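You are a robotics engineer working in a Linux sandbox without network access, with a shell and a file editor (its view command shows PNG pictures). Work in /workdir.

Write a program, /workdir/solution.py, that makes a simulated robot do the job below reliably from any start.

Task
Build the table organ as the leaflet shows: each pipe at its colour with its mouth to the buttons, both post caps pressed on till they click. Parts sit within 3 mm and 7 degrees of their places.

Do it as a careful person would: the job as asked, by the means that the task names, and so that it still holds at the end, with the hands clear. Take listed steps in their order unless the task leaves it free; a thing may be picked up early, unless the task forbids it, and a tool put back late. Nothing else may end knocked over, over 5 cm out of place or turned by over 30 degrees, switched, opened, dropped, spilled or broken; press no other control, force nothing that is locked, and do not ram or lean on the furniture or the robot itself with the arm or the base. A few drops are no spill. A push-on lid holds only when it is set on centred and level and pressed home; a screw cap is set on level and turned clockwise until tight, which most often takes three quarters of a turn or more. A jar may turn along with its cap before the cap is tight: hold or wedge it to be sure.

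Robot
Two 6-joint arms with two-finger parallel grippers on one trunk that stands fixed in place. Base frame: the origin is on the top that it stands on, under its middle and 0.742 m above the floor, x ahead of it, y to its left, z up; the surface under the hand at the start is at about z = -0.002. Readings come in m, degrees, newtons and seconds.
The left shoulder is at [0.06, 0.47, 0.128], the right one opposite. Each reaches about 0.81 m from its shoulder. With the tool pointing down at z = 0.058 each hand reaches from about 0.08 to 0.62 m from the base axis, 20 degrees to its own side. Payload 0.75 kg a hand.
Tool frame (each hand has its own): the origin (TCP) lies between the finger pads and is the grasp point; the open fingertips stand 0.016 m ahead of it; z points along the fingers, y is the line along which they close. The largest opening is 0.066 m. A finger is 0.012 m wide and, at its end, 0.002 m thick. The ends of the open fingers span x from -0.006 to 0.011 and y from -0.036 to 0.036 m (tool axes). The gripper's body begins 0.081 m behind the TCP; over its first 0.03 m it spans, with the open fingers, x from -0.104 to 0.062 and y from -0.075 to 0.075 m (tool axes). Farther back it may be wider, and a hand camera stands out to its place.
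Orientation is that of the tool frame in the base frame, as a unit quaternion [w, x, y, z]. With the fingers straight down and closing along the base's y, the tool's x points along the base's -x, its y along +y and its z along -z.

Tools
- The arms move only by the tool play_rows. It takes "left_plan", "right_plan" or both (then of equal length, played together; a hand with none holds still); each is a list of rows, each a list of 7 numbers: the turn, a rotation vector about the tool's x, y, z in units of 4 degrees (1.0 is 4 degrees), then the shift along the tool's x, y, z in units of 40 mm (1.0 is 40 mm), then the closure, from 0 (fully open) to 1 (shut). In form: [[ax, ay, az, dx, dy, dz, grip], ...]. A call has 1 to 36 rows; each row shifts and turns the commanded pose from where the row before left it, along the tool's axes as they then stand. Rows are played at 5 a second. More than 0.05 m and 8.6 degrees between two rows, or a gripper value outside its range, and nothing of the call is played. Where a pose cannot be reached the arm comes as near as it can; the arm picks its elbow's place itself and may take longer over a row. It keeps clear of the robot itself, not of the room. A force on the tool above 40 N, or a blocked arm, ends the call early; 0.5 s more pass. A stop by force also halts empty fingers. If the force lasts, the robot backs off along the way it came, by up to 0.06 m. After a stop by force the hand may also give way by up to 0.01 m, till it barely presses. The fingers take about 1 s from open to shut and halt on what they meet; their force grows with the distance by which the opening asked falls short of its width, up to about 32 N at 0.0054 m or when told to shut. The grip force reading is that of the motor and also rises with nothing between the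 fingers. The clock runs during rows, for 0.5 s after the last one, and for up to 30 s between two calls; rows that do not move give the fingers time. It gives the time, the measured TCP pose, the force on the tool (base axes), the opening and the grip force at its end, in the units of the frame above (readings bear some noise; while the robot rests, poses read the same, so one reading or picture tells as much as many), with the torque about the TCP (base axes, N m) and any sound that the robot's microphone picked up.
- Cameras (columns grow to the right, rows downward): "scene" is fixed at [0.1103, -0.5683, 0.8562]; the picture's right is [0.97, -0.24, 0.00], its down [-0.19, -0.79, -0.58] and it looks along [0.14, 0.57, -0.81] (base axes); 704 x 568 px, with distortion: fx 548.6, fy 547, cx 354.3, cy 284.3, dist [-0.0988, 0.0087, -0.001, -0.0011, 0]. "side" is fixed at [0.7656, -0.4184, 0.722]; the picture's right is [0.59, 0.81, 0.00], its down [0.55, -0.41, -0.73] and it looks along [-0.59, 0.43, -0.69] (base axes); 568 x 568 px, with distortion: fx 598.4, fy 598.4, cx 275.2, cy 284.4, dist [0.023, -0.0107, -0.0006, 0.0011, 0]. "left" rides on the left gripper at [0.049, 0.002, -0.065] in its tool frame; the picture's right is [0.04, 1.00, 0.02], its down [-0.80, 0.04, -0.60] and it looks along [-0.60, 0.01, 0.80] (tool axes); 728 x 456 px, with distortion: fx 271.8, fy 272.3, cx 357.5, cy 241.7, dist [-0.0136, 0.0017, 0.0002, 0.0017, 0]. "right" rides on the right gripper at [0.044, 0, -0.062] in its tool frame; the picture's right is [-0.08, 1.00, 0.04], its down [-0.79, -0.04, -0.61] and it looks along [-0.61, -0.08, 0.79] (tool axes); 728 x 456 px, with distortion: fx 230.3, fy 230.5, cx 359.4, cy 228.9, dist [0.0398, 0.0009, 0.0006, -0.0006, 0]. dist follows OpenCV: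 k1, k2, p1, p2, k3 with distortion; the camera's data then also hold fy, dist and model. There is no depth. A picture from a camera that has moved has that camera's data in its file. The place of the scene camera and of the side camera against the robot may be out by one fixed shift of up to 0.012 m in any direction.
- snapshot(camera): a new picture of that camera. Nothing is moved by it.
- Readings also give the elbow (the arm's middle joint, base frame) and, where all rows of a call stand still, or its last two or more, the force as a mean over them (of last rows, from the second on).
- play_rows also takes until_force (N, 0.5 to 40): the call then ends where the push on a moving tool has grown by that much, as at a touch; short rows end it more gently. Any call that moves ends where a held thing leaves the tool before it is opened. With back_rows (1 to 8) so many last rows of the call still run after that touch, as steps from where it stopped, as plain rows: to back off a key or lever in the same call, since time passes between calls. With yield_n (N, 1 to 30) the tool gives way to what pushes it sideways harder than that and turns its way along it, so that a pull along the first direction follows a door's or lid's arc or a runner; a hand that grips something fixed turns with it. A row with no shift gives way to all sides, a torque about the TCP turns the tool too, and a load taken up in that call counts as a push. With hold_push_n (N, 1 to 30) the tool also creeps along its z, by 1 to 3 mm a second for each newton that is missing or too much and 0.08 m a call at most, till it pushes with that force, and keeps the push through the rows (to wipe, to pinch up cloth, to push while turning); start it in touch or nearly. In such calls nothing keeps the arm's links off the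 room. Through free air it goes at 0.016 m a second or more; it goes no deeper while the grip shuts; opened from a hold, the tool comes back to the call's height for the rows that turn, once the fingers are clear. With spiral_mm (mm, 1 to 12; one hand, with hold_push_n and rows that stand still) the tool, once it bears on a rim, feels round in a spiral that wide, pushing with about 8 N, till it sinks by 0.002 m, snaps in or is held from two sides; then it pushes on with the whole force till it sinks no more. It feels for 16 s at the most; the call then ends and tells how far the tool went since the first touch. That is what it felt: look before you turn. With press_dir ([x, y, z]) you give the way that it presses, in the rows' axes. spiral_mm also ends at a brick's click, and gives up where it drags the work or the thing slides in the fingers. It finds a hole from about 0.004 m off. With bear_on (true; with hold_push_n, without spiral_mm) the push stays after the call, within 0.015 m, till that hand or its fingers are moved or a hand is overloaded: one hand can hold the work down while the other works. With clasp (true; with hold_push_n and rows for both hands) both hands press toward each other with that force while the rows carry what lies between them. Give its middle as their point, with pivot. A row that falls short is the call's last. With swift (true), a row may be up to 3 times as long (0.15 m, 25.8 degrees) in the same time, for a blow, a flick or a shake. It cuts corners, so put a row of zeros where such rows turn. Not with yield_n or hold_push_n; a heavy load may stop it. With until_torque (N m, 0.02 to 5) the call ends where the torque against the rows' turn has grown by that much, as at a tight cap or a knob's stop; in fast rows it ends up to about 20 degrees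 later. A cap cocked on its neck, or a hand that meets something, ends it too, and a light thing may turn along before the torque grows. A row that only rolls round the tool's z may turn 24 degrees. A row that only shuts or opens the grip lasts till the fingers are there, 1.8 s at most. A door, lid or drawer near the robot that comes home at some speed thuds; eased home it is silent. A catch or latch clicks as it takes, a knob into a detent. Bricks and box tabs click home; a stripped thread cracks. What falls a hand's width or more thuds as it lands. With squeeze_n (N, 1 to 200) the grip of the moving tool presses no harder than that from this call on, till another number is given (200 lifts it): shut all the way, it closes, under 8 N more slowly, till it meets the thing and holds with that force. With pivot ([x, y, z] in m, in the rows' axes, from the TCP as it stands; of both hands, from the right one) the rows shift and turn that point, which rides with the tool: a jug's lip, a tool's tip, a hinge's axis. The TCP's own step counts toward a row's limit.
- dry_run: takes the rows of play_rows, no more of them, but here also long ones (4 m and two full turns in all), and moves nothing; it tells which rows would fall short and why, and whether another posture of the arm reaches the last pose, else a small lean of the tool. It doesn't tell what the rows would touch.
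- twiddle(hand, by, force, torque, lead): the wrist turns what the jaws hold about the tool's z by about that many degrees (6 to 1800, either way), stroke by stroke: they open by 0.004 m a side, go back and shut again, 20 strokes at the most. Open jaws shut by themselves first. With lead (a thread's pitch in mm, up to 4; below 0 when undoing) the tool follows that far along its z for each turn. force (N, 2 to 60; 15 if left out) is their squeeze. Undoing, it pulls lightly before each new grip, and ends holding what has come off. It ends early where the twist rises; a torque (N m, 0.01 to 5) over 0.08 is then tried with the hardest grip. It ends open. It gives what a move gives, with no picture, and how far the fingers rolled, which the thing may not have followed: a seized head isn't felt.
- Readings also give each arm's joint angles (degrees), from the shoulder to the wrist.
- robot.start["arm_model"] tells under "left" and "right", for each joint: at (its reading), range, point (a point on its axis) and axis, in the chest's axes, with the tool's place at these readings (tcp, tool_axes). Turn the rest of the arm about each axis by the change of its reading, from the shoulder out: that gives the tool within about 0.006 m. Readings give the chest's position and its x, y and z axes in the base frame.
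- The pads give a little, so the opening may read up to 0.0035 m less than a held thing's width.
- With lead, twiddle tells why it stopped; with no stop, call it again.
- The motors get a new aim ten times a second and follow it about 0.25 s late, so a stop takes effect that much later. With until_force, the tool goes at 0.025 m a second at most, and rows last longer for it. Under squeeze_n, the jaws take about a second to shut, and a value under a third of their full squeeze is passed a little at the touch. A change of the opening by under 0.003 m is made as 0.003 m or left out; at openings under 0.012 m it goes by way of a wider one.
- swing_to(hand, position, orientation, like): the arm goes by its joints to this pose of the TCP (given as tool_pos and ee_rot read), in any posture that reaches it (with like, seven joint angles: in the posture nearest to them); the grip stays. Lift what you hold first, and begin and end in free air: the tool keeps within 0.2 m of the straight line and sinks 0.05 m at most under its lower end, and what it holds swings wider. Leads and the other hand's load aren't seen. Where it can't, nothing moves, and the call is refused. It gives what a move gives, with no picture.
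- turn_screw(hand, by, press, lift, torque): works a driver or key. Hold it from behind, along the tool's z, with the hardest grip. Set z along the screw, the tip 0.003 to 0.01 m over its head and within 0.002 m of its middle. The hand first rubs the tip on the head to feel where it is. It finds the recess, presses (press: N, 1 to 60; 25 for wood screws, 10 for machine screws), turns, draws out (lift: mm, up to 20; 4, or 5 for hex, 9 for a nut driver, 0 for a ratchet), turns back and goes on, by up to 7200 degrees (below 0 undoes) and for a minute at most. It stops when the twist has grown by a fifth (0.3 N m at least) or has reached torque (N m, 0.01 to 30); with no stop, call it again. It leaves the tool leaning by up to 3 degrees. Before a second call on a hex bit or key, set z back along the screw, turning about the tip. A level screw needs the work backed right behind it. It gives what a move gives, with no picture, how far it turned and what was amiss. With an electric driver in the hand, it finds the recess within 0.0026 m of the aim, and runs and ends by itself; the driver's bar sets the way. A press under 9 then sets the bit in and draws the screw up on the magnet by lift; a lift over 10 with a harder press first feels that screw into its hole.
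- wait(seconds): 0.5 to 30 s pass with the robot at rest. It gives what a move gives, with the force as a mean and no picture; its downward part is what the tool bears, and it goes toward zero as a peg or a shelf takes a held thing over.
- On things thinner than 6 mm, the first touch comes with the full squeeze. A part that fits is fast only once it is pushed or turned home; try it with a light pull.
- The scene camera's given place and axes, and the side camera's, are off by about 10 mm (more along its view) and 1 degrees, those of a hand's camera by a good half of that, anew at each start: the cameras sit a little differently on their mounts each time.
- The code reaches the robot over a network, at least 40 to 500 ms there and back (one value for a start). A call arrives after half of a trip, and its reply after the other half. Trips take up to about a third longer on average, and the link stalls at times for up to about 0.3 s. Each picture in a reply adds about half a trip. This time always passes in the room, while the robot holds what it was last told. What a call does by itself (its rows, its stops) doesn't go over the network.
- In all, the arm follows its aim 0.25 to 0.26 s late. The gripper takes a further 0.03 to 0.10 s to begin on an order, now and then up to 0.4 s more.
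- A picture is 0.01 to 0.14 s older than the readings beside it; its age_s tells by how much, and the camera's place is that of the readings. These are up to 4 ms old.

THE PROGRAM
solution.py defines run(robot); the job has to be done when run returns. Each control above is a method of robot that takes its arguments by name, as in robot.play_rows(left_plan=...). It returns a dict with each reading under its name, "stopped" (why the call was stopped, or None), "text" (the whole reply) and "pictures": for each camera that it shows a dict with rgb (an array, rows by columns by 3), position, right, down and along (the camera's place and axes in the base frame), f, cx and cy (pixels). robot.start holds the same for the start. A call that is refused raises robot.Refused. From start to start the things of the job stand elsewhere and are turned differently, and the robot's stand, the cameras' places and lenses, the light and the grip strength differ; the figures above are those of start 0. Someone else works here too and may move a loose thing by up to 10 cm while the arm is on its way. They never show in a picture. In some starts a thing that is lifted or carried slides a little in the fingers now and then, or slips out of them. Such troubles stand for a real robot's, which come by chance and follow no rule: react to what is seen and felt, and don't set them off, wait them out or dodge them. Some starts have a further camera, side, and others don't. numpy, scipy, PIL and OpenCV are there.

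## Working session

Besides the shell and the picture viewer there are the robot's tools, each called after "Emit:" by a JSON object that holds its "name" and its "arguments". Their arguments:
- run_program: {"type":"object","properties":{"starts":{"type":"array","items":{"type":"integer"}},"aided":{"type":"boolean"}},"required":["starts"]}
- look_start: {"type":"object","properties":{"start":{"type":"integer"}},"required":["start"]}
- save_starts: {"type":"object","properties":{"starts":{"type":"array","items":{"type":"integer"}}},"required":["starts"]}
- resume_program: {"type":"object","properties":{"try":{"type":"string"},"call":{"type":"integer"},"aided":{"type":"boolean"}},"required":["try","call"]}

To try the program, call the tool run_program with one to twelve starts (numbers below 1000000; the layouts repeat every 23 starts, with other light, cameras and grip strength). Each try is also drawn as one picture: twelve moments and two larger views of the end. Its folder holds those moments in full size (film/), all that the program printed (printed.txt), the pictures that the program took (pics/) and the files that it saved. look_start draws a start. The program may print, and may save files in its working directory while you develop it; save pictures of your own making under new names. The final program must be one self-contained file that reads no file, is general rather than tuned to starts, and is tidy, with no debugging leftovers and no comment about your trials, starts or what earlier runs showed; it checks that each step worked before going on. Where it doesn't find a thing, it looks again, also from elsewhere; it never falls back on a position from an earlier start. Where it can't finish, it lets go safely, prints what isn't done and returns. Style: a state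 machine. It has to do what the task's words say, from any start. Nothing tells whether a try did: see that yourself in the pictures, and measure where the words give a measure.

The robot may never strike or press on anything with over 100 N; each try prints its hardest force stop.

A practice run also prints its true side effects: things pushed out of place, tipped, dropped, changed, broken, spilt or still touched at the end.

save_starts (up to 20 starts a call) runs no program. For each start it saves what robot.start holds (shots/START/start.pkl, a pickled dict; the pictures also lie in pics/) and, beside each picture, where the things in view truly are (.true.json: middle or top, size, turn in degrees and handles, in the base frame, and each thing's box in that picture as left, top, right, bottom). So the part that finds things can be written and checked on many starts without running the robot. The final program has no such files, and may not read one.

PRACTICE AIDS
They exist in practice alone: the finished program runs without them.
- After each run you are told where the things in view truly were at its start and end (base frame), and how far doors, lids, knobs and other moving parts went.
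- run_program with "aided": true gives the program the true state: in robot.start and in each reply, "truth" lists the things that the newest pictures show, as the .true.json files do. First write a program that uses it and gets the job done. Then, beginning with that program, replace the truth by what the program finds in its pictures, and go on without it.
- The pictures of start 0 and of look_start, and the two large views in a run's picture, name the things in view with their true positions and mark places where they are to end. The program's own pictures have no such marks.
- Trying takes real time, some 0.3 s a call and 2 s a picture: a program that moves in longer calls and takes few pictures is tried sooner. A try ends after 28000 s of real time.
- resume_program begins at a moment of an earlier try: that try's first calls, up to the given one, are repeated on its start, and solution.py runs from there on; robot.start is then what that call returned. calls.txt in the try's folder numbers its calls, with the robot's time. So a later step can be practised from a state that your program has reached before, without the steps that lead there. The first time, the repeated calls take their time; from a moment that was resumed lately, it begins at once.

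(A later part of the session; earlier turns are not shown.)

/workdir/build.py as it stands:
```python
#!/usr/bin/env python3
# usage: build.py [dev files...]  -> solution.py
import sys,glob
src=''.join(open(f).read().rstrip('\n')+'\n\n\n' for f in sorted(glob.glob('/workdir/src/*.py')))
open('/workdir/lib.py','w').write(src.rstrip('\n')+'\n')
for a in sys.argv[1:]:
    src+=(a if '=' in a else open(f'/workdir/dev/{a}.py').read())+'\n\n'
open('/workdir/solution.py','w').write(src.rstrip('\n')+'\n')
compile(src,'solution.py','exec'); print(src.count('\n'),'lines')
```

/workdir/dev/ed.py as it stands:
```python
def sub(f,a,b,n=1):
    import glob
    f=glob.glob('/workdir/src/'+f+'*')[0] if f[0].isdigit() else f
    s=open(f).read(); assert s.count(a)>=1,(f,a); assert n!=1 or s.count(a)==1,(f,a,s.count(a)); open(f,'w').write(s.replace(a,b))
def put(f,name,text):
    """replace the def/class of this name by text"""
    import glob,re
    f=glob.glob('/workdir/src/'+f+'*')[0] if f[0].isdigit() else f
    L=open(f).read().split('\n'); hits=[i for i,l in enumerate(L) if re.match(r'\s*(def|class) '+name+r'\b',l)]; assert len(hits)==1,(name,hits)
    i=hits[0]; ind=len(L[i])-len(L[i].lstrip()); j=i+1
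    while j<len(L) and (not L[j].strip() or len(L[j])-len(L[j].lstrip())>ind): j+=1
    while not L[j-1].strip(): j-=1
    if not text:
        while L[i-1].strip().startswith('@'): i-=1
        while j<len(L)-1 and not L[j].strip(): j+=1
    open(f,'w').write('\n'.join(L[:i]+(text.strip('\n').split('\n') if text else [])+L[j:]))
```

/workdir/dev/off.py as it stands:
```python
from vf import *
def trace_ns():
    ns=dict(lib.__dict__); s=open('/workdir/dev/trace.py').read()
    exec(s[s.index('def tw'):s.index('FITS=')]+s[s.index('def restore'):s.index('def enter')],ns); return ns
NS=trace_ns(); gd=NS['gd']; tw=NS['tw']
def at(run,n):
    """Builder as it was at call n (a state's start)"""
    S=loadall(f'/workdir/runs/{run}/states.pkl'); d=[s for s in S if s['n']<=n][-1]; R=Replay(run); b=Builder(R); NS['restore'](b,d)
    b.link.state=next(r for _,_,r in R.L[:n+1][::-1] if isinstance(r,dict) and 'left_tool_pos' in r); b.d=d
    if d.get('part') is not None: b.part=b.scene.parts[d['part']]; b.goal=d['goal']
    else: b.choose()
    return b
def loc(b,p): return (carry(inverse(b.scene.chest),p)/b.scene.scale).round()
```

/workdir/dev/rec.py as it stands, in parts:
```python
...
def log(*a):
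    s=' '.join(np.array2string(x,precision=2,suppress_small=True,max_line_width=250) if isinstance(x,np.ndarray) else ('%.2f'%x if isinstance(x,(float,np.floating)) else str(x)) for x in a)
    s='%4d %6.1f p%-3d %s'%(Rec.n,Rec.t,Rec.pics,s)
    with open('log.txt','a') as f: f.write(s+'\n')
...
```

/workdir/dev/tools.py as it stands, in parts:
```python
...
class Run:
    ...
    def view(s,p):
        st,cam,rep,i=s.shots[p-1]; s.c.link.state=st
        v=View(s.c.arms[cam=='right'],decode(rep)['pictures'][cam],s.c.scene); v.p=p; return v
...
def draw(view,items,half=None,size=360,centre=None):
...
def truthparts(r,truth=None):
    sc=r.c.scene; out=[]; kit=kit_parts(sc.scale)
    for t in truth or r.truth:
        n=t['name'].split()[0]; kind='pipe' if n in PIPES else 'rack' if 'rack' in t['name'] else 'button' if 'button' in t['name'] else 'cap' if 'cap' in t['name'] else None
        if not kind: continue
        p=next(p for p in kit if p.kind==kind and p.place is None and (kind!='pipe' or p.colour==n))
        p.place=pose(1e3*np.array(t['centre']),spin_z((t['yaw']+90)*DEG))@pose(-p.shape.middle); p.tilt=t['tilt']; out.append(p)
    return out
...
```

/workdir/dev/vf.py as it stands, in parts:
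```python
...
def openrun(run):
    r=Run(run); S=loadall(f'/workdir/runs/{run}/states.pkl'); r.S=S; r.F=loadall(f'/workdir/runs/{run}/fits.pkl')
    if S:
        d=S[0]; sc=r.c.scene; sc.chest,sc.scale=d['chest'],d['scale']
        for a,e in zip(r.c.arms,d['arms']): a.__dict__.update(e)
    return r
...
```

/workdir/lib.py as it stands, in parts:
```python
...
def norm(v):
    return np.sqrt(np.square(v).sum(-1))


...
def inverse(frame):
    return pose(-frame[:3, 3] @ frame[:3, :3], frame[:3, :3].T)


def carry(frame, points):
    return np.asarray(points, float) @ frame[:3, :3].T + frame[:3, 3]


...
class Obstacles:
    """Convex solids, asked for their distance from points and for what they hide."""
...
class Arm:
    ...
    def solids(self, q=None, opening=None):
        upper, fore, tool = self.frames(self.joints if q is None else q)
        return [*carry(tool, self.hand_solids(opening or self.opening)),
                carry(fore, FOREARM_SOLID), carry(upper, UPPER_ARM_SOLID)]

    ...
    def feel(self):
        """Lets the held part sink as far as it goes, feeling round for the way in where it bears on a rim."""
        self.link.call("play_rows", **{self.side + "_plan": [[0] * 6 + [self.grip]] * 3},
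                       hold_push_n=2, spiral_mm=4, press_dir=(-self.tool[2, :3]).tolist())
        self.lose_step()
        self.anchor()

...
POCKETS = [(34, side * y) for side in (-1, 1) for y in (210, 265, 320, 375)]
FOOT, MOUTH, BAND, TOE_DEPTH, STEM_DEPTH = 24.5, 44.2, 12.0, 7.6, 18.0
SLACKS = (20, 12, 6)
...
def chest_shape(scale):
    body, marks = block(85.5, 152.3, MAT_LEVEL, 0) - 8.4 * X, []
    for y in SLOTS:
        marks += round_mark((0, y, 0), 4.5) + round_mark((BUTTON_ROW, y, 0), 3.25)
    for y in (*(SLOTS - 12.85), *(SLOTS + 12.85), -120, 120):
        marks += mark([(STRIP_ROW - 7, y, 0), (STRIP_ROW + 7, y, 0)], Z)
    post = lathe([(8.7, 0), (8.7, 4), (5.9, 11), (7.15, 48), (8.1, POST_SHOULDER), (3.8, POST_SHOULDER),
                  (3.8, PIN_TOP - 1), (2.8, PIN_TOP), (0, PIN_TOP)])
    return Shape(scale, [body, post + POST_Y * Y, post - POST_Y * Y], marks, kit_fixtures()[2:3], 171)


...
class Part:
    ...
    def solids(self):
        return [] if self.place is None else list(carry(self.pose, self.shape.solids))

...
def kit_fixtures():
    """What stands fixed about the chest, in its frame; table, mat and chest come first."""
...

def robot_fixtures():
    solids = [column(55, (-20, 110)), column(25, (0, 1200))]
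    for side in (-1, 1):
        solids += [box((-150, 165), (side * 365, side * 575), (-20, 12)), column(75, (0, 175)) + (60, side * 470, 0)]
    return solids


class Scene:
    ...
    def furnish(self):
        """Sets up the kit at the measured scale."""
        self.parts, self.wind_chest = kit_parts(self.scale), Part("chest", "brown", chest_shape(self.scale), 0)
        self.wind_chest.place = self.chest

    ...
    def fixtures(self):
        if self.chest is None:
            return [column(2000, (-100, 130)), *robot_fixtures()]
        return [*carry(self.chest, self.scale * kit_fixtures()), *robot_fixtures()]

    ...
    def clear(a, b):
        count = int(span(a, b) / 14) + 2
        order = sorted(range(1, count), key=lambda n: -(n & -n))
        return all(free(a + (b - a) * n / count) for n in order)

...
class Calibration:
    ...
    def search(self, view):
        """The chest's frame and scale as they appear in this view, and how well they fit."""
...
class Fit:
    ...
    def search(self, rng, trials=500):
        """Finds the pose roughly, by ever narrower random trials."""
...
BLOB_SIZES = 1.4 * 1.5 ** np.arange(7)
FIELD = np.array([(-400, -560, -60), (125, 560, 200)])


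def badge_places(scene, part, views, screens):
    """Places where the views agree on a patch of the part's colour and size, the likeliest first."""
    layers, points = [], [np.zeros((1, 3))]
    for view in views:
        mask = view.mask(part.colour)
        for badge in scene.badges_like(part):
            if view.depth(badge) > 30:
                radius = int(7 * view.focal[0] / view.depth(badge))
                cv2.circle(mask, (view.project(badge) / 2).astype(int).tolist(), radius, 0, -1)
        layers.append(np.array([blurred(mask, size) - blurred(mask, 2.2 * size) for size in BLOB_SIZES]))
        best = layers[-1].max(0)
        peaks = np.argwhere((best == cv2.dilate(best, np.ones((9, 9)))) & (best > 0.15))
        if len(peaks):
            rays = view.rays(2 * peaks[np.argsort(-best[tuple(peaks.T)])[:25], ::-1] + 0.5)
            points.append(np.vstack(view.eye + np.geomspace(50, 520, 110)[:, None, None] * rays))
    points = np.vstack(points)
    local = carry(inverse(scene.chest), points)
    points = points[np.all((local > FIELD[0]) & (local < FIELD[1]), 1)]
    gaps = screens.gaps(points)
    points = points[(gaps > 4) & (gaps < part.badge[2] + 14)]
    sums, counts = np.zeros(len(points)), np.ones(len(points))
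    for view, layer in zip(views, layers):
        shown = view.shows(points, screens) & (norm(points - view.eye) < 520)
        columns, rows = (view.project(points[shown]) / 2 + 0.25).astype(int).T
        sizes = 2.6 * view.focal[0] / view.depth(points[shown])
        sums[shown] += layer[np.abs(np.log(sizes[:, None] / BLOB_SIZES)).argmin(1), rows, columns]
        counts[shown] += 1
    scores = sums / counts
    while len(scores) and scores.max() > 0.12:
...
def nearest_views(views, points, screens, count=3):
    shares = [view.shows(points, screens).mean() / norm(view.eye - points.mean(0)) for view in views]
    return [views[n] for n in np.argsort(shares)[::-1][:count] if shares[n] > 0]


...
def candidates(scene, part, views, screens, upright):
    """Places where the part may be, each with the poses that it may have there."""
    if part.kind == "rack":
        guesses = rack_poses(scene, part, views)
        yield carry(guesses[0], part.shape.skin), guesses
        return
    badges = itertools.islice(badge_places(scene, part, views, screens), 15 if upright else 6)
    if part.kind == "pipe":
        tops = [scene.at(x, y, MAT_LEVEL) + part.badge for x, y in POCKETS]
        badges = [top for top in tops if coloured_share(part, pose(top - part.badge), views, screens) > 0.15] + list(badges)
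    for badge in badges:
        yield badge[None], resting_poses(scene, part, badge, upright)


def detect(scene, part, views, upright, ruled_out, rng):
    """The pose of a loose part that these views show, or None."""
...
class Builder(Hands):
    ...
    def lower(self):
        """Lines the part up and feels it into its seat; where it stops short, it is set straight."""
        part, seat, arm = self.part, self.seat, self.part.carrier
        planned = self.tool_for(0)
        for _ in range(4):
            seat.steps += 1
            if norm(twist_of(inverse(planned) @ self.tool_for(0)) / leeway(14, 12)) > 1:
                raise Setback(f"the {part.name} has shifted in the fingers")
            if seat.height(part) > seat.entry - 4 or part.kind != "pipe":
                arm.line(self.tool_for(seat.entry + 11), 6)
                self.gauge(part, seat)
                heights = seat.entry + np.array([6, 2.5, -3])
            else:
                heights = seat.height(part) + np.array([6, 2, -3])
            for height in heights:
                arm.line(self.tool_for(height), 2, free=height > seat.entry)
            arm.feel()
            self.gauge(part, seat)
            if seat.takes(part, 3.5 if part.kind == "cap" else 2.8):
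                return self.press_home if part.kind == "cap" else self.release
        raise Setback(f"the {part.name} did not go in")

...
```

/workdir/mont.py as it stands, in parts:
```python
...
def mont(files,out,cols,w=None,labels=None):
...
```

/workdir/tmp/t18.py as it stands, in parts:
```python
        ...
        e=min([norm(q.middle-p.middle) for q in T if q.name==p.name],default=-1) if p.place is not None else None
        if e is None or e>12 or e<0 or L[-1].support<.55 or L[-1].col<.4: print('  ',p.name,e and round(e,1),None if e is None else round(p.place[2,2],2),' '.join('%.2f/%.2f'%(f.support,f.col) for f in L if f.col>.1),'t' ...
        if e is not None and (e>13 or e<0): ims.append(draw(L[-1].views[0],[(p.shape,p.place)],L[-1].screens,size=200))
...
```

```bash
cd /workdir && cat > dev/ins.py <<'E'
# compact view of insertions: ins.py kinds run...
import sys,re
for run in sys.argv[2:]:
    print('==',run); out=''; on=False; last=None; pend=None
    for l in open(f'/workdir/runs/{run}/log.txt'):
        w=l.split(None,3)
        if len(w)<4: continue
        t=w[3].strip(); nums=lambda s:' '.join('%.1f'%float(x) for x in re.search(r'\[([^]]*)\]',s).group(1).replace(',',' ').split())
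        if not t.startswith(('measure','sight')) and last: out+=last; last=None
        if t.startswith('chain'): ch=t[6:]
        if t.startswith('STATE'):
            s=t.split()
            if s[1]=='lower': on=bool(re.search(sys.argv[1],t)); skip=0; out+='\n%s %s %s:'%(w[0],' '.join(s[2:-2]),ch) if on else ''
            elif s[1] not in('press_home',):
                if on and s[1]=='release': out+=' OK'
                on=False
        if not on: continue
        if t.startswith('measure'):
            if 'FAILED' in t: out+=' !'+t.split()[1][0]
            else: last=' [%s]'%' '.join(nums(t).split()[:5 if re.search('button|cap',out.split('\n')[-1]) else 6])
        if t.startswith('feel'): out+=' feel(%s)'%nums(t)
        if t.startswith('SETBACK'): out+=' '+t[-22:]
    print(out[1:])
E
python3 dev/ins.py button 016_start3 016_start6 016_start9 016_start2
```

```text
== 016_start3
283 button 4 l(h32 p-14 a-60): [0.8 0.9 11.1 -2.8 0.5] feel(1.1 -1.9 -12.8) [-0.9 -0.3 -14.7 3.7 -2.3] OK
311 button 1 l(h28 p1 a179): [-2.0 3.3 7.0 1.0 -0.2] feel(-0.1 -0.8 -10.0) [-0.6 0.6 -14.4 0.3 -1.5] [-0.1 1.0 10.0 -0.0 -0.1] feel(1.3 -0.8 -12.4) [-0.1 0.1 -14.7 1.6 -1.6] OK
353 button 5 r(h30 p23 a-60): [0.7 0.2 9.0 -0.9 0.8] feel(0.6 0.5 -11.7) [0.2 -1.2 -14.4 0.9 1.9] [-1.0 0.5 10.2 1.6 0.7] feel(-1.3 -0.9 -15.3) [13.4 19.3 -18.4 -14.2 -16.3] shifted in the fingers
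382 button 5 r(h36 p-8 a-58): [-1.1 3.9 8.1 0.7 -6.0] feel(4.3 -9.5 -4.3) [0.4 0.5 -2.3 1.3 -22.1] shifted in the fingers
== 016_start6
341 button 4 l(h31 p1 a-30): [0.7 0.6 10.0 0.1 -1.1] feel(0.8 -0.7 -14.6) [-0.2 0.5 -14.8 1.0 -0.3] OK
369 button 1 l(h28 p4 a-120): [-0.7 -1.4 11.7 -0.3 0.4] feel(-1.4 1.6 -12.6) [-0.3 0.2 -15.0 -0.1 1.4] OK
401 button 5 r(h29 p16 a150): [-1.6 0.8 12.8 0.3 0.3] feel(-0.2 0.1 -14.2) [4.0 -1.7 -0.0 -18.0 -15.5] shifted in the fingers
== 016_start9
314 button 4 l(h29 p3 a-60): [-0.5 1.2 8.4 0.0 -0.0] feel(0.0 0.8 -11.0) [-0.3 -0.4 -14.6 0.0 -0.4] OK
342 button 1 l(h29 p-29 a-150): [1.1 0.7 12.4 -0.9 -2.1] feel(-0.1 0.3 -7.3) [-1.5 0.7 -10.6 3.5 0.8] [0.6 -0.3 8.5 -1.8 1.0] feel(-0.6 -0.2 -14.3) [-0.1 0.1 -15.0 -1.3 -0.9] OK
384 button 5 r(h28 p14 a180): [-0.9 -0.3 10.6 1.4 0.5] feel(-0.0 -3.4 -13.1) [7.0 10.0 -8.7 -4.7 -12.7] shifted in the fingers
403 button 5 r(h29 p13 a176): [-0.1 0.2 11.1 0.5 -0.2] feel(-0.3 -0.4 -14.2) !l [0.7 1.1 -15.5 0.1 0.3] OK
431 button 8 r(h30 p1 a150): [-0.7 0.4 11.7 -0.2 -1.4] feel(-0.2 -1.4 -10.0) [-0.5 -0.1 -13.8 -2.0 -0.8] [-1.0 -0.8 9.0 0.9 0.8] feel(-0.2 0.3 -9.8) [-1.4 -0.1 -14.7 1.3 0.6] OK
== 016_start2
298 button 4 l(h23 p-9 a-90): [2.3 -1.8 10.6 -4.9 3.7] feel(0.1 -0.0 -9.4) [0.9 -1.4 -10.3 1.3 -0.7] [-0.4 1.7 10.9 3.0 -2.6] feel(0.8 0.8 -15.1) [0.5 -0.8 -15.1 -0.2 0.5] OK
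336 button 1 l(h30 p1 a-180): [0.4 -0.1 12.0 -0.0 0.1] feel(1.4 -1.7 -11.1) [-0.5 0.4 -14.7 1.7 -2.2] OK
369 button 5 r(h30 p15 a120): [0.5 -0.1 9.5 -0.6 0.4] feel(-1.0 0.8 -13.4) [0.2 0.3 -15.0 -0.1 0.7] OK
397 button 8 r(h29 p-30 a150): [-0.9 0.1 10.5 2.2 -0.7] feel(0.4 -0.2 -14.3) !r [0.4 -0.1 -14.8 0.3 0.3] OK
```

```bash
cd /workdir && python3 dev/ins.py "pipe|rack" 016_start9 016_start2 016_start3 016_start6 016_start15 016_start19;  python3 dev/ins.py "cap" 016_start6 016_start15 | head -8
```

```text
== 016_start9
133 rack r(h4 p20 a90): [0.6 -0.4 10.5 0.2 0.2 -0.0] feel(-0.7 -1.9 -18.4) [-0.1 -0.4 -18.8 -0.4 -0.0 0.2] OK
482 green pipe l(h124 p28 a-91): [2.2 -0.1 11.1 0.0 0.3 -0.8] feel(0.4 -1.9 -40.7) [-0.4 0.3 -39.9 1.3 -1.1 0.4] feel(-3.0 0.4 -9.4) [0.9 0.7 -50.2 -1.5 -0.6 0.6] OK
522 yellow pipe l(h85 p30 a-89): [0.8 -0.3 10.3 0.2 -0.4 -0.5] feel(1.7 -1.0 -33.6) [0.4 -0.2 -35.6 0.5 -0.5 -0.2] feel(-0.8 1.0 -12.2) [0.4 0.1 -49.5 -0.7 0.1 2.3] OK
569 orange pipe r(h124 p46 a90): [-1.7 0.9 11.3 0.6 -0.3 -1.5] feel(-1.9 -1.8 -49.0) !r [0.3 0.6 -48.9 -1.6 -0.8 1.6] OK
612 red pipe l(h101 p12 a-90): [-0.6 2.2 12.1 0.3 -0.6 -0.6] feel(-0.4 -0.1 -36.6) [0.4 0.5 -36.4 -0.2 -1.2 1.1] feel(0.1 -0.8 -10.6) [-0.7 0.4 -49.4 0.6 -1.2 0.5] OK
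== 016_start2
131 rack l(h3 p20 a-90): [0.3 0.1 10.3 0.6 0.0 0.0] feel(2.6 -3.2 -17.3) [0.1 -0.6 -18.9 0.7 -0.1 -0.2] OK
441 green pipe l(h81 p14 a-90): [0.3 1.0 9.8 0.1 -0.3 -0.3] feel(0.7 0.4 -48.7) [0.8 0.2 -49.9 -0.7 -0.3 0.9] OK
478 yellow pipe l(h133 p29 a-89): [0.1 0.3 12.4 -0.0 0.1 0.1] feel(-2.9 2.5 -47.1) [0.6 -0.7 -49.4 -1.3 1.0 -0.9] OK
511 orange pipe l(h122 p30 a-90): [-0.3 0.7 9.4 0.2 -0.3 -0.1] feel(0.5 -1.5 -46.9) [0.3 -0.0 -49.9 -0.2 -0.3 0.3] OK
562 red pipe l(h165 p-29 a89): [-1.6 -0.6 11.5 0.4 0.3 -0.1] feel(-6.3 1.5 -4.8) [-2.2 -0.7 -3.6 -1.3 0.9 0.6] [1.8 1.3 9.5 -0.5 0.6 -0.1] feel(1.2 -0.3 -49.3) [-0.2 -0.5 -49.8 -0.2 -0.4 0.1] OK
606 teal pipe r(h92 p31 a90): [0.3 0.4 13.7 0.2 -0.2 -0.1] feel(1.2 0.9 -38.2) [-1.0 -0.8 -41.3 1.0 0.8 0.1] feel(0.2 -0.7 -9.5) [0.1 -0.1 -49.5 0.2 0.3 0.2] OK
== 016_start3
133 rack l(h2 p20 a-90): [-0.9 -1.6 12.4 0.2 -0.1 -0.2] feel(0.0 -0.5 -15.2) [0.5 -0.6 -18.8 -0.3 -0.1 0.0] OK
== 016_start6
130 rack l(h4 p20 a-90): [-0.0 0.5 11.3 0.1 -0.0 -0.0] feel(0.6 -2.0 -17.0) [-0.2 0.1 -19.0 -0.9 -0.0 -0.0] OK
== 016_start15
133 rack r(h3 p20 a90): [0.0 0.1 10.1 -0.2 0.0 0.0] feel(-2.6 -0.4 -15.2) [-0.1 -0.7 -18.3 0.6 -0.0 0.3] OK
== 016_start19
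131 rack r(h1 p19 a90): [-0.8 -0.7 11.7 0.4 0.2 0.3] feel(-1.8 -1.2 -16.7) [0.1 -0.5 -18.4 -0.1 0.1 0.2] OK
== 016_start6
159 left cap l(h4 p76 a-0): [-0.3 -0.2 11.3 -0.8 -0.0] feel(-0.9 2.1 -4.8) [0.1 0.4 -5.8 1.1 -1.7] [-0.4 1.0 10.3 0.4 0.4] feel(-1.4 0.4 -3.8) [-0.6 0.6 -6.4 1.0 -1.2] [0.4 -0.6 10.2 0.1 0.1] feel(-1.3 0.5 -6.3) [-1.0 0.8 -6.3 -0.0 0.6] [-0.3 -0.6 10.1 -0.4 0.5] feel(-1.0 0.8 -6.6) [-0.8 0.8 -6.5 0.1 0.5] rass cap did not go in
224 left cap l(h9 p-44 a-180): [-0.1 -0.1 11.4 2.0 1.8] feel(0.8 0.6 -6.4) [-0.2 0.2 -9.1 2.2 0.6] OK
257 right cap r(h7 p60 a-0): [-0.9 0.0 11.6 1.6 -0.1] feel(0.3 -1.1 -7.0) [-0.1 0.1 -9.3 0.8 0.6]  the cap did not click
280 right cap r(h8 p64 a-0): [-0.3 -0.7 9.3 0.5 -0.1] feel(-0.5 -0.5 -8.9) [-0.1 -0.0 -9.6 -1.8 0.3]  the cap did not click
303 right cap r(h7 p62 a-0): [-1.1 -2.0 8.8 1.1 -0.0] feel(-1.4 -1.2 -9.0) [0.1 -0.2 -8.7 -0.8 -0.4]  the cap did not click
== 016_start15
179 left cap l(h6 p-44 a180): [2.0 0.3 11.5 -1.3 0.1] feel(-0.1 0.4 -8.2) [0.1 0.9 -9.2 1.1 -0.2] OK
```

```bash
cd /workdir && for a in "3 372 374" "6 410 412" "9 393 395"; do set -- $a; ./lg 016_start$1 $2 $3 "travel|line|TEXT|STOPP|STATE"; done; python3 build.py rec trace >/dev/null; i=0; for a in "3 372" "6 410" "9 393"; do set -- $a; p=$(awk -v a=$2 '$1==a{print substr($3,2)}' runs/016_start$1/log.txt | tail -1); ./py dev/vf.py 016_start$1 4 300 $((p-2)):60 $((p-1)):60 $p:80 $((p+1)):60; cp tmp/m.png tmp/m$1.png; done; ./py -c "
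import cv2,numpy as np
cv2.imwrite('tmp/m.png',np.vstack([cv2.imread(f'tmp/m{n}.png') for n in (3,6,9)]))"
```

```text
372 p113 sight brown chest r 113 0.8 143 [0.3 -1.1 -1.0 -0.3 0.0 -0.0]
372 p113 sight white button r 113 0.7 24 [-0.8 0.4 2.4 0.2 1.4 -0.1]
372 p113 measure own [0.8 1.4 -16.6 0.1 0.7 -60.7] d [0.0 0.1 -0.1] doubt 2.03
373 p114 sight brown chest l 114 0.7 333 [0.8 -0.9 -0.1 0.0 -0.2 -0.2]
373 p114 sight white button l 114 0.5 25 [1.6 -0.2 -2.5 -0.2 -2.1 0.1]
373 p114 sight white button l 114 0.6 19 [-15.9 -0.2 9.8 0.3 -4.0 -0.1]
373 p114 measure l [13.3 19.2 -18.4 -14.1 -16.2 -63.9] d [-1.5 -0.1 0.0] doubt 1.11
373 p114 SETBACK lower the white button has shifted in the fingers
410 p126 sight brown chest r 126 0.8 243 [1.4 0.1 -0.1 0.1 -0.0 -0.3]
410 p126 sight white button r 126 0.6 23 [-0.8 -0.5 1.6 -0.0 2.2 -0.0]
410 p126 measure own [0.4 1.5 -16.0 0.5 0.0 -89.7] d [-0.0 -0.1 -0.1] doubt 2.11
411 p127 sight brown chest l 127 0.7 381 [0.5 0.3 0.0 0.0 0.4 0.0]
411 p127 sight white button l 127 0.4 13 [0.8 -0.0 0.2 0.0 3.3 -0.0]
411 p127 sight white button l 127 0.6 15 [-4.1 -0.2 -15.1 0.0 1.8 -0.0]
411 p127 measure l [3.9 -1.7 -0.0 -18.0 -15.5 -89.9] d [-3.9 1.7 -0.3] doubt 0.41
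411 p127 SETBACK lower the white button has shifted in the fingers
393 p113 sight brown chest r 113 0.8 245 [0.1 2.9 0.2 -0.1 -0.0 -1.3]
393 p113 sight white button r 113 0.6 27 [-0.1 0.1 -0.3 0.1 0.8 -0.0]
393 p113 measure own [-0.5 -0.2 -12.5 -0.3 -1.5 60.2] d [-0.1 -0.1 0.0] doubt 1.98
394 p114 sight brown chest l 114 0.7 436 [0.9 1.8 0.2 -0.0 -0.3 -1.3]
394 p114 sight white button l 114 0.1 6 [-0.6 -0.0 0.1 0.0 -0.3 -0.0]
394 p114 sight white button l 114 0.5 44 [-20.6 0.5 -3.8 1.0 9.6 -0.4]
394 p114 measure l [7.0 10.0 -8.7 -4.7 -12.7 63.6] d [0.0 1.9 5.9] doubt 0.47
394 p114 SETBACK lower the white button has shifted in the fingers
```

View /workdir/tmp/m.png

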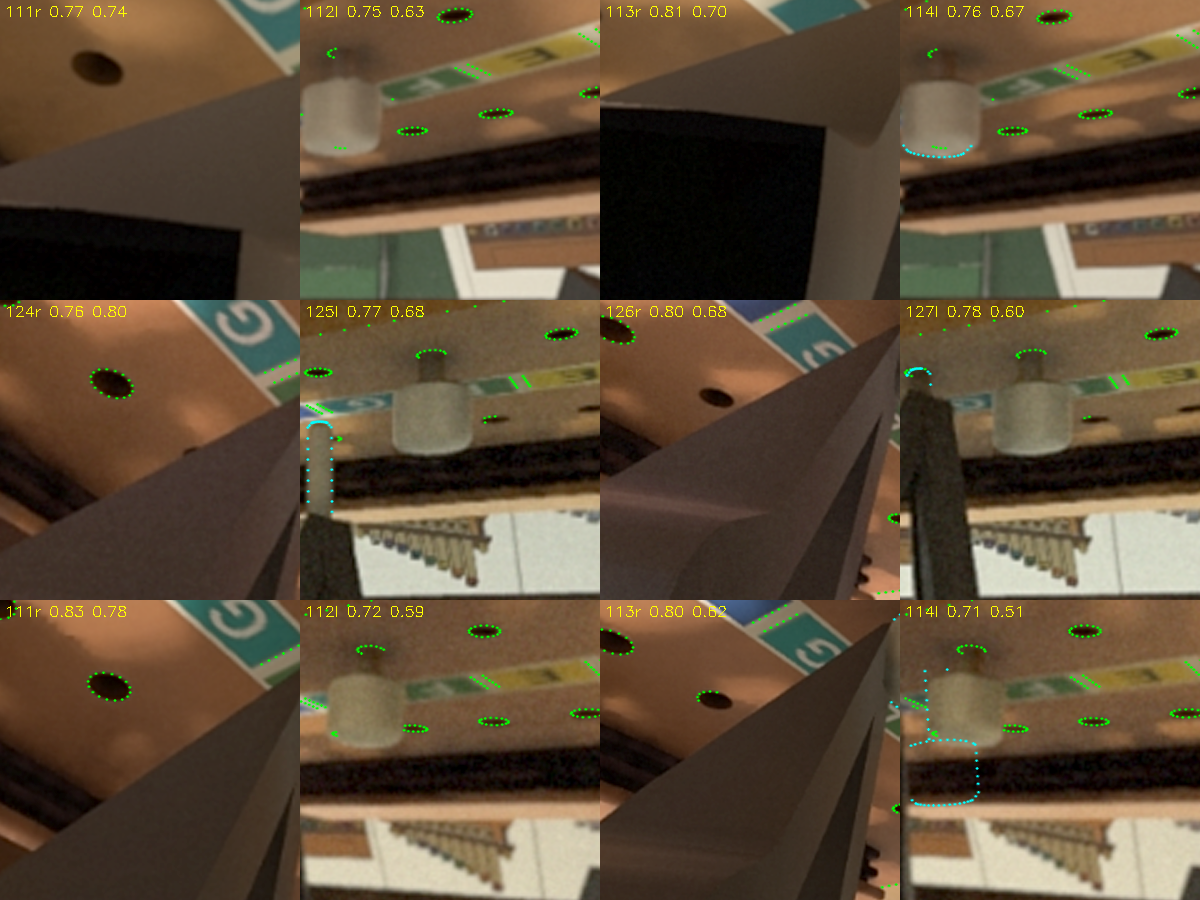

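```bash
cd /workdir && for s in 9 2; do ./lg 016_start$s 0 999 "travel|sight|line|TEXT|STOPP|STATE|measure|feel|press|spot|grip|confirm" | grep -E "mouth|meeting|resting" ; done; for s in 3 6 9 2 15 19; do echo == $s; ./lg 016_start$s 0 999 | grep -E "spot.*NO|STATE find|confirm False|STATE lay|FAILED" | cut -d' ' -f1,3- | tr '\n' ';'; echo; ./lg 016_start$s 0 999 | grep -E "spot (white button|brass)" | grep -v NO | sed -E 's/.*(True|False) (\[[^]]*\]).*/\2/; s/\.//g' | tr '\n' ' '; echo; done; grep -h "confirm" runs/016*/log.txt | sed -E 's/.*confirm True \[([^]]*)\].*/\1/' | awk '{d=sqrt($1*$1+$2*$2+$3*$3); if(d>6) printf "(%s %s %s) ",$1,$2,$3}'
```

```text
147 p46 chain l(h8 p-90 a180) resting l(h8 p-45 a180)
156 p48 chain l(h7 p-89 a180) resting l(h8 p-45 a180)
246 p70 chain r(h8 p-105 a180) resting r(h8 p-45 a180)
255 p72 chain r(h8 p-104 a-180) resting r(h8 p-45 a180)
462 p139 mouth True [0.2 0. 0. -0.2] [-0.6 -0.0 -0.4 -0.7]
479 p143 mouth True [-0.0 -0.4 -0.7 -5.4] [2.8 -1.3 -0.7 -5.4]
507 p153 mouth True [0.2 -0.2 0. -0.1] [1.3 -0.2 0. -0.1]
519 p156 mouth True [1.3 -0.2 0. -5.6] [1.3 -0.2 0. -5.6]
548 p166 mouth True [0. -0.1 -0.3 -0.0] [0.5 -0.1 -0.3 -0.4]
566 p170 mouth True [0.5 -0.1 -0.3 -0.4] [3.9 -0.1 -0.3 -0.4]
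590 p179 mouth True [0. 0. -0.2 -0.6] [-0.3 0.4 -0.2 -1.1]
609 p183 mouth True [0.4 -0.2 -1.1 -3.3] [3.5 -0.2 -1.1 -3.3]
636 p193 mouth True [0.2 -0.5 0.0 0.] [0.8 -1.2 0.0 0.]
237 p71 chain r(h8 p135 a-0) resting r(h8 p-45 a180)
421 p130 mouth True [0. 0. -0.3 -0.3] [-0.5 0.4 -0.3 -0.3]
438 p134 mouth True [0.4 -0.3 -0.3 -4.5] [3.6 -0.3 -0.3 -4.5]
459 p142 mouth True [0.2 0. 0. -0.6] [0.9 0. 0. -1.0]
475 p146 mouth True [0.9 0. 0. -3.9] [4.0 0. 0. -3.9]
496 p154 mouth True [0.2 0. 0. -0.7] [1.0 0. 0. -0.7]
508 p157 mouth True [1.0 0. 0. -4.0] [1.0 0. 0. -4.0]
529 p165 mouth True [0. -0.1 -0.6 -0.2] [0.4 -0.1 -0.6 -0.7]
529 p165 chain r(h101 p-65 a-0) meeting l(h166 p-30 a90)
539 p167 chain r(h101 p-66 a-0) meeting l(h166 p-30 a90)
559 p172 mouth True [0.4 -0.1 -2.6 -0.7] [3.5 -0.1 -2.6 -0.7]
586 p183 mouth True [0.7 -0.2 0. 0.] [0.7 -0.2 0. 0.]
602 p187 mouth True [0.7 -4.8 0. 0.] [3.1 -4.8 0. 0.]
637 p199 mouth True [0.2 -0.2 0. 0.] [-0.0 -0.4 -1.2 -0.5]
== 3
261 STATE lay_down right cap cpu 40;
[-112 274 -42] [-1 395 -43] [-9 225 -43] [-76 206 -48] [-41 -283 -43] [106 275 -31] [121 222 -42] [95 243 -30] [-166 317 -35] [-172 -323 -21] 
== 6
115 spot white button True NO;115 spot white button True NO;202 STATE lay_down left cap cpu 38;319 STATE lay_down right cap cpu 45;
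[-49 403 -45] [-5 183 -46] [-94 252 -44] [-124 277 -50] [-110 -281 -45] [-114 -546 -38] [-264 -267 -45] [-210 257 -24] 
== 9
118 spot white button True NO;118 spot white button True NO;156 STATE lay_down left cap cpu 36;239 STATE lay_down left cap cpu 41;255 STATE lay_down right cap cpu 42;413 measure left FAILED;578 measure right FAILED;583 measure right FAILED;
[-21 250 -40] [-19 -238 -44] [-54 -330 -44] [-100 -266 -47] [-43 351 -43] [-78 265 -44] [-164 315 -40] [-191 -303 -38] 
== 2
116 spot brass cap False NO;222 STATE lay_down left cap cpu 40;228 STATE find right cap cpu 40;406 measure right FAILED;
[-76 318 -46] [2 -196 -45] [-74 376 -43] [-29 -240 -42] [-96 -391 -45] [-45 242 -43] [-76 261 -51] [-15 -297 -48] [-221 222 -42] [-190 -342 -16] 
== 15
156 STATE lay_down left cap cpu 35;
[-7 289 -45] [-29 -340 -41] [-17 -389 -42] [-75 320 -46] [-50 -208 -44] [-57 238 -44] [-9 -249 -45] [-123 398 -44] [-184 356 -41] [-107 -349 -30] 
== 19

[-26 -268 -46] [-14 220 -45] [-41 -321 -44] [-78 -208 -44] [-124 301 -46] [-47 266 -42] [-77 453 -36] [-102 -447 -42] [-241 292 -56] [-216 -277 -24] 
(0.77 -1.1 -6.03) (-11.58 6.27 -5.03) (-1.01 -3.61 -6.26) (1.12 -2.68 -6.9) (-1.68 3.78 4.9) (1.63 0.14 -10.63) (7.8 -1.66 -4.71) 
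```

```bash
cd /workdir && cat > tmp/e4.py <<'E'
from ed import *
sub('30','24.5, 44.2, 12.0, 7.6, 18.0','24.5, 44.2, 12.0, 12.0, 15.2')
sub('65','def badge_places(scene, part, views, screens):','''def plausible(scene, part, points, screens, upright):
    """Whether the badge of a part at rest can be at these points."""
    local, gaps = carry(inverse(scene.chest), points), screens.gaps(points)
    inside = np.all((local > FIELD[0]) & (local < FIELD[1]), 1) & (gaps > 4)
    inside &= (local[:, 0] < 100 * scene.scale) | (np.abs(local[:, 1]) > 330 * scene.scale)
    if upright:
        return inside & (np.abs(points[:, 2] - scene.ground(points) - part.badge[2]) < (8 if part.round else 15))
    return inside & (gaps < (15 if part.round else 90))


def badge_places(scene, part, views, screens, upright):''')
sub('65','''    local = carry(inverse(scene.chest), points)
    points = points[np.all((local > FIELD[0]) & (local < FIELD[1]), 1)]
    gaps = screens.gaps(points)
    points = points[(gaps > 4) & (gaps < part.badge[2] + 14)]
''','''    points = points[plausible(scene, part, points, screens, upright)]
''')
sub('65','np.geomspace(50, 520, 110)','np.geomspace(50, 520, 160)')
sub('65','badge_places(scene, part, views, screens), 15','badge_places(scene, part, views, screens, upright), 15')
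sub('65','(125, 560, 200)','(200, 560, 200)')
put('30','ground','''
    def ground(self, points):
        """The height of the table, the mat or the chest under these points."""
        flat = carry(inverse(self.chest), points)[..., None, :2] / self.scale
        low, high = FIXTURES[:3].min(1), FIXTURES[:3].max(1)
        under = np.all((low[:, :2] < flat) & (flat < high[:, :2]), -1)
        return self.chest[2, 3] + self.scale * np.where(under, high[:, 2], high[0, 2]).max(-1)
''')
sub('30','self.scale * kit_fixtures()','self.scale * FIXTURES'); sub('30','kit_fixtures()[2:3]','FIXTURES[2:3]')
sub('30','def robot_fixtures():','FIXTURES = kit_fixtures()\n\n\ndef robot_fixtures():')
E
./py tmp/e4.py; python3 build.py rec trace; cat > dev/sv.py <<'E'
# survey test: sv.py kinds runs...
from off import *
ims=[];lab=[]
for run in sys.argv[2:]:
    r=openrun(run); sc=r.c.scene; rng=np.random.default_rng(0); T=truthparts(r) if r.truth else []; sc.furnish()
    V=[r.view(p) for p in range(r.S[0]['pics']+1,r.S[1]['pics']+1)]; print(run,len(V))
    cs=lib.coloured_share; bf=lib.best_fit; L=[]
    def bf2(part,g,vs,S,rng):
        f=bf(part,g,vs,S,rng)
        if f[1]: L.append(type('F',(),dict(support=f[1],views=vs,screens=S,col=cs(part,f[0],vs,S))))
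        return f
    lib.best_fit=bf2; out=''
    for p in sorted(sc.parts,key=lambda p:p.kind=='cap'):
        L.clear(); t=time.time()
        if p.kind not in sys.argv[1]: p.place=r.S[1]['parts'][sc.parts.index(p)][0]; continue
        p.place=detect(sc,p,V,p.kind!='cap',(),rng)
        e=min([norm(q.middle-p.middle) for q in T if q.name==p.name],default=-1) if p.place is not None else None
        out+=' NO(%s)'%p.kind+' '.join('%.2f/%.2f'%(f.support,f.col) for f in L if f.col>.1) if e is None else ' %d:%.2f/%.2f/%d'%(e,L[-1].support,L[-1].col,len(L[-1].views))
        if e is not None and (e>13 or e<0): ims.append(draw(L[-1].views[0],[(p.shape,p.place,L[-1].screens)],30,150)); lab.append(run[9:]+' %d %d'%tuple(loc(r.c,p.middle)[:2]))
    print(out)
    for q in T:
        if q.kind in sys.argv[1] and min(norm(q.middle-p.middle) for p in sc.parts if p.place is not None)>13:
            S=Obstacles(sc.solids()); vs=nearest_views(V,carry(q.pose,q.badge)[None],S); print('  missed',loc(r.c,q.middle),[v.p for v in vs],[round(float(cs(q,q.pose,[v],S)),2) for v in vs])
            for v in vs[:2]: ims.append(draw(v,[(q.shape,q.pose,S)],30,150)); lab.append('MISS')
    lib.best_fit=bf
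mont(ims,'tmp/m.png',9,None,lab)
E
./py dev/sv.py button,cap 016_start{3,6,9,2,15,19}
```

```text
2241 lines
016_start3 10
 2:0.75/0.99/3 5:0.81/0.99/3 4:0.77/0.95/3 3:0.63/0.69/3 6:0.71/0.65/3 6:0.69/0.47/2 130:0.75/0.27/2 NO(button)0.15/0.97 0.33/0.36 -1:0.67/0.97/3 -1:0.64/0.98/1
  missed [ -57. -202.  -25.] [31, 30] [0.0, 0.58]
016_start6 10
 3:0.83/0.98/3 3:0.75/0.81/2 4:0.78/0.89/2 3:0.74/0.86/2 3:0.83/0.61/3 3:0.72/0.63/3 64:0.64/0.25/3 7:0.56/0.90/1 -1:0.70/0.74/3 -1:0.67/0.72/1
016_start9 10
 8:0.77/0.98/3 3:0.80/0.92/3 3:0.78/0.92/3 2:0.79/0.94/3 10:0.79/0.93/3 7:0.58/0.97/3 12:0.77/0.58/1 95:0.78/0.43/2 -1:0.74/0.82/2 -1:0.65/0.99/2
016_start2 10
 4:0.67/0.99/3 9:0.79/0.89/3 1:0.78/0.89/3 11:0.79/0.86/3 125:0.72/0.99/2 4:0.75/0.91/2 9:0.81/0.57/3 8:0.55/0.91/2 -1:0.75/0.95/3 NO(cap)0.41/0.42 0.42/0.30
016_start15 10
 5:0.78/0.95/3 6:0.82/0.99/3 48:0.73/0.98/3 4:0.76/0.94/3 6:0.73/0.91/3 4:0.75/0.91/3 6:0.78/0.92/3 4:0.76/0.85/3 -1:0.69/0.78/3 -1:0.63/0.83/3
016_start19 10
 8:0.82/0.92/3 6:0.78/0.92/3 8:0.83/0.95/3 7:0.67/0.85/2 5:0.82/0.99/2 9:0.84/0.93/2 6:0.71/0.99/2 133:0.80/0.97/1 -1:0.77/0.98/2 -1:0.75/0.82/1
```

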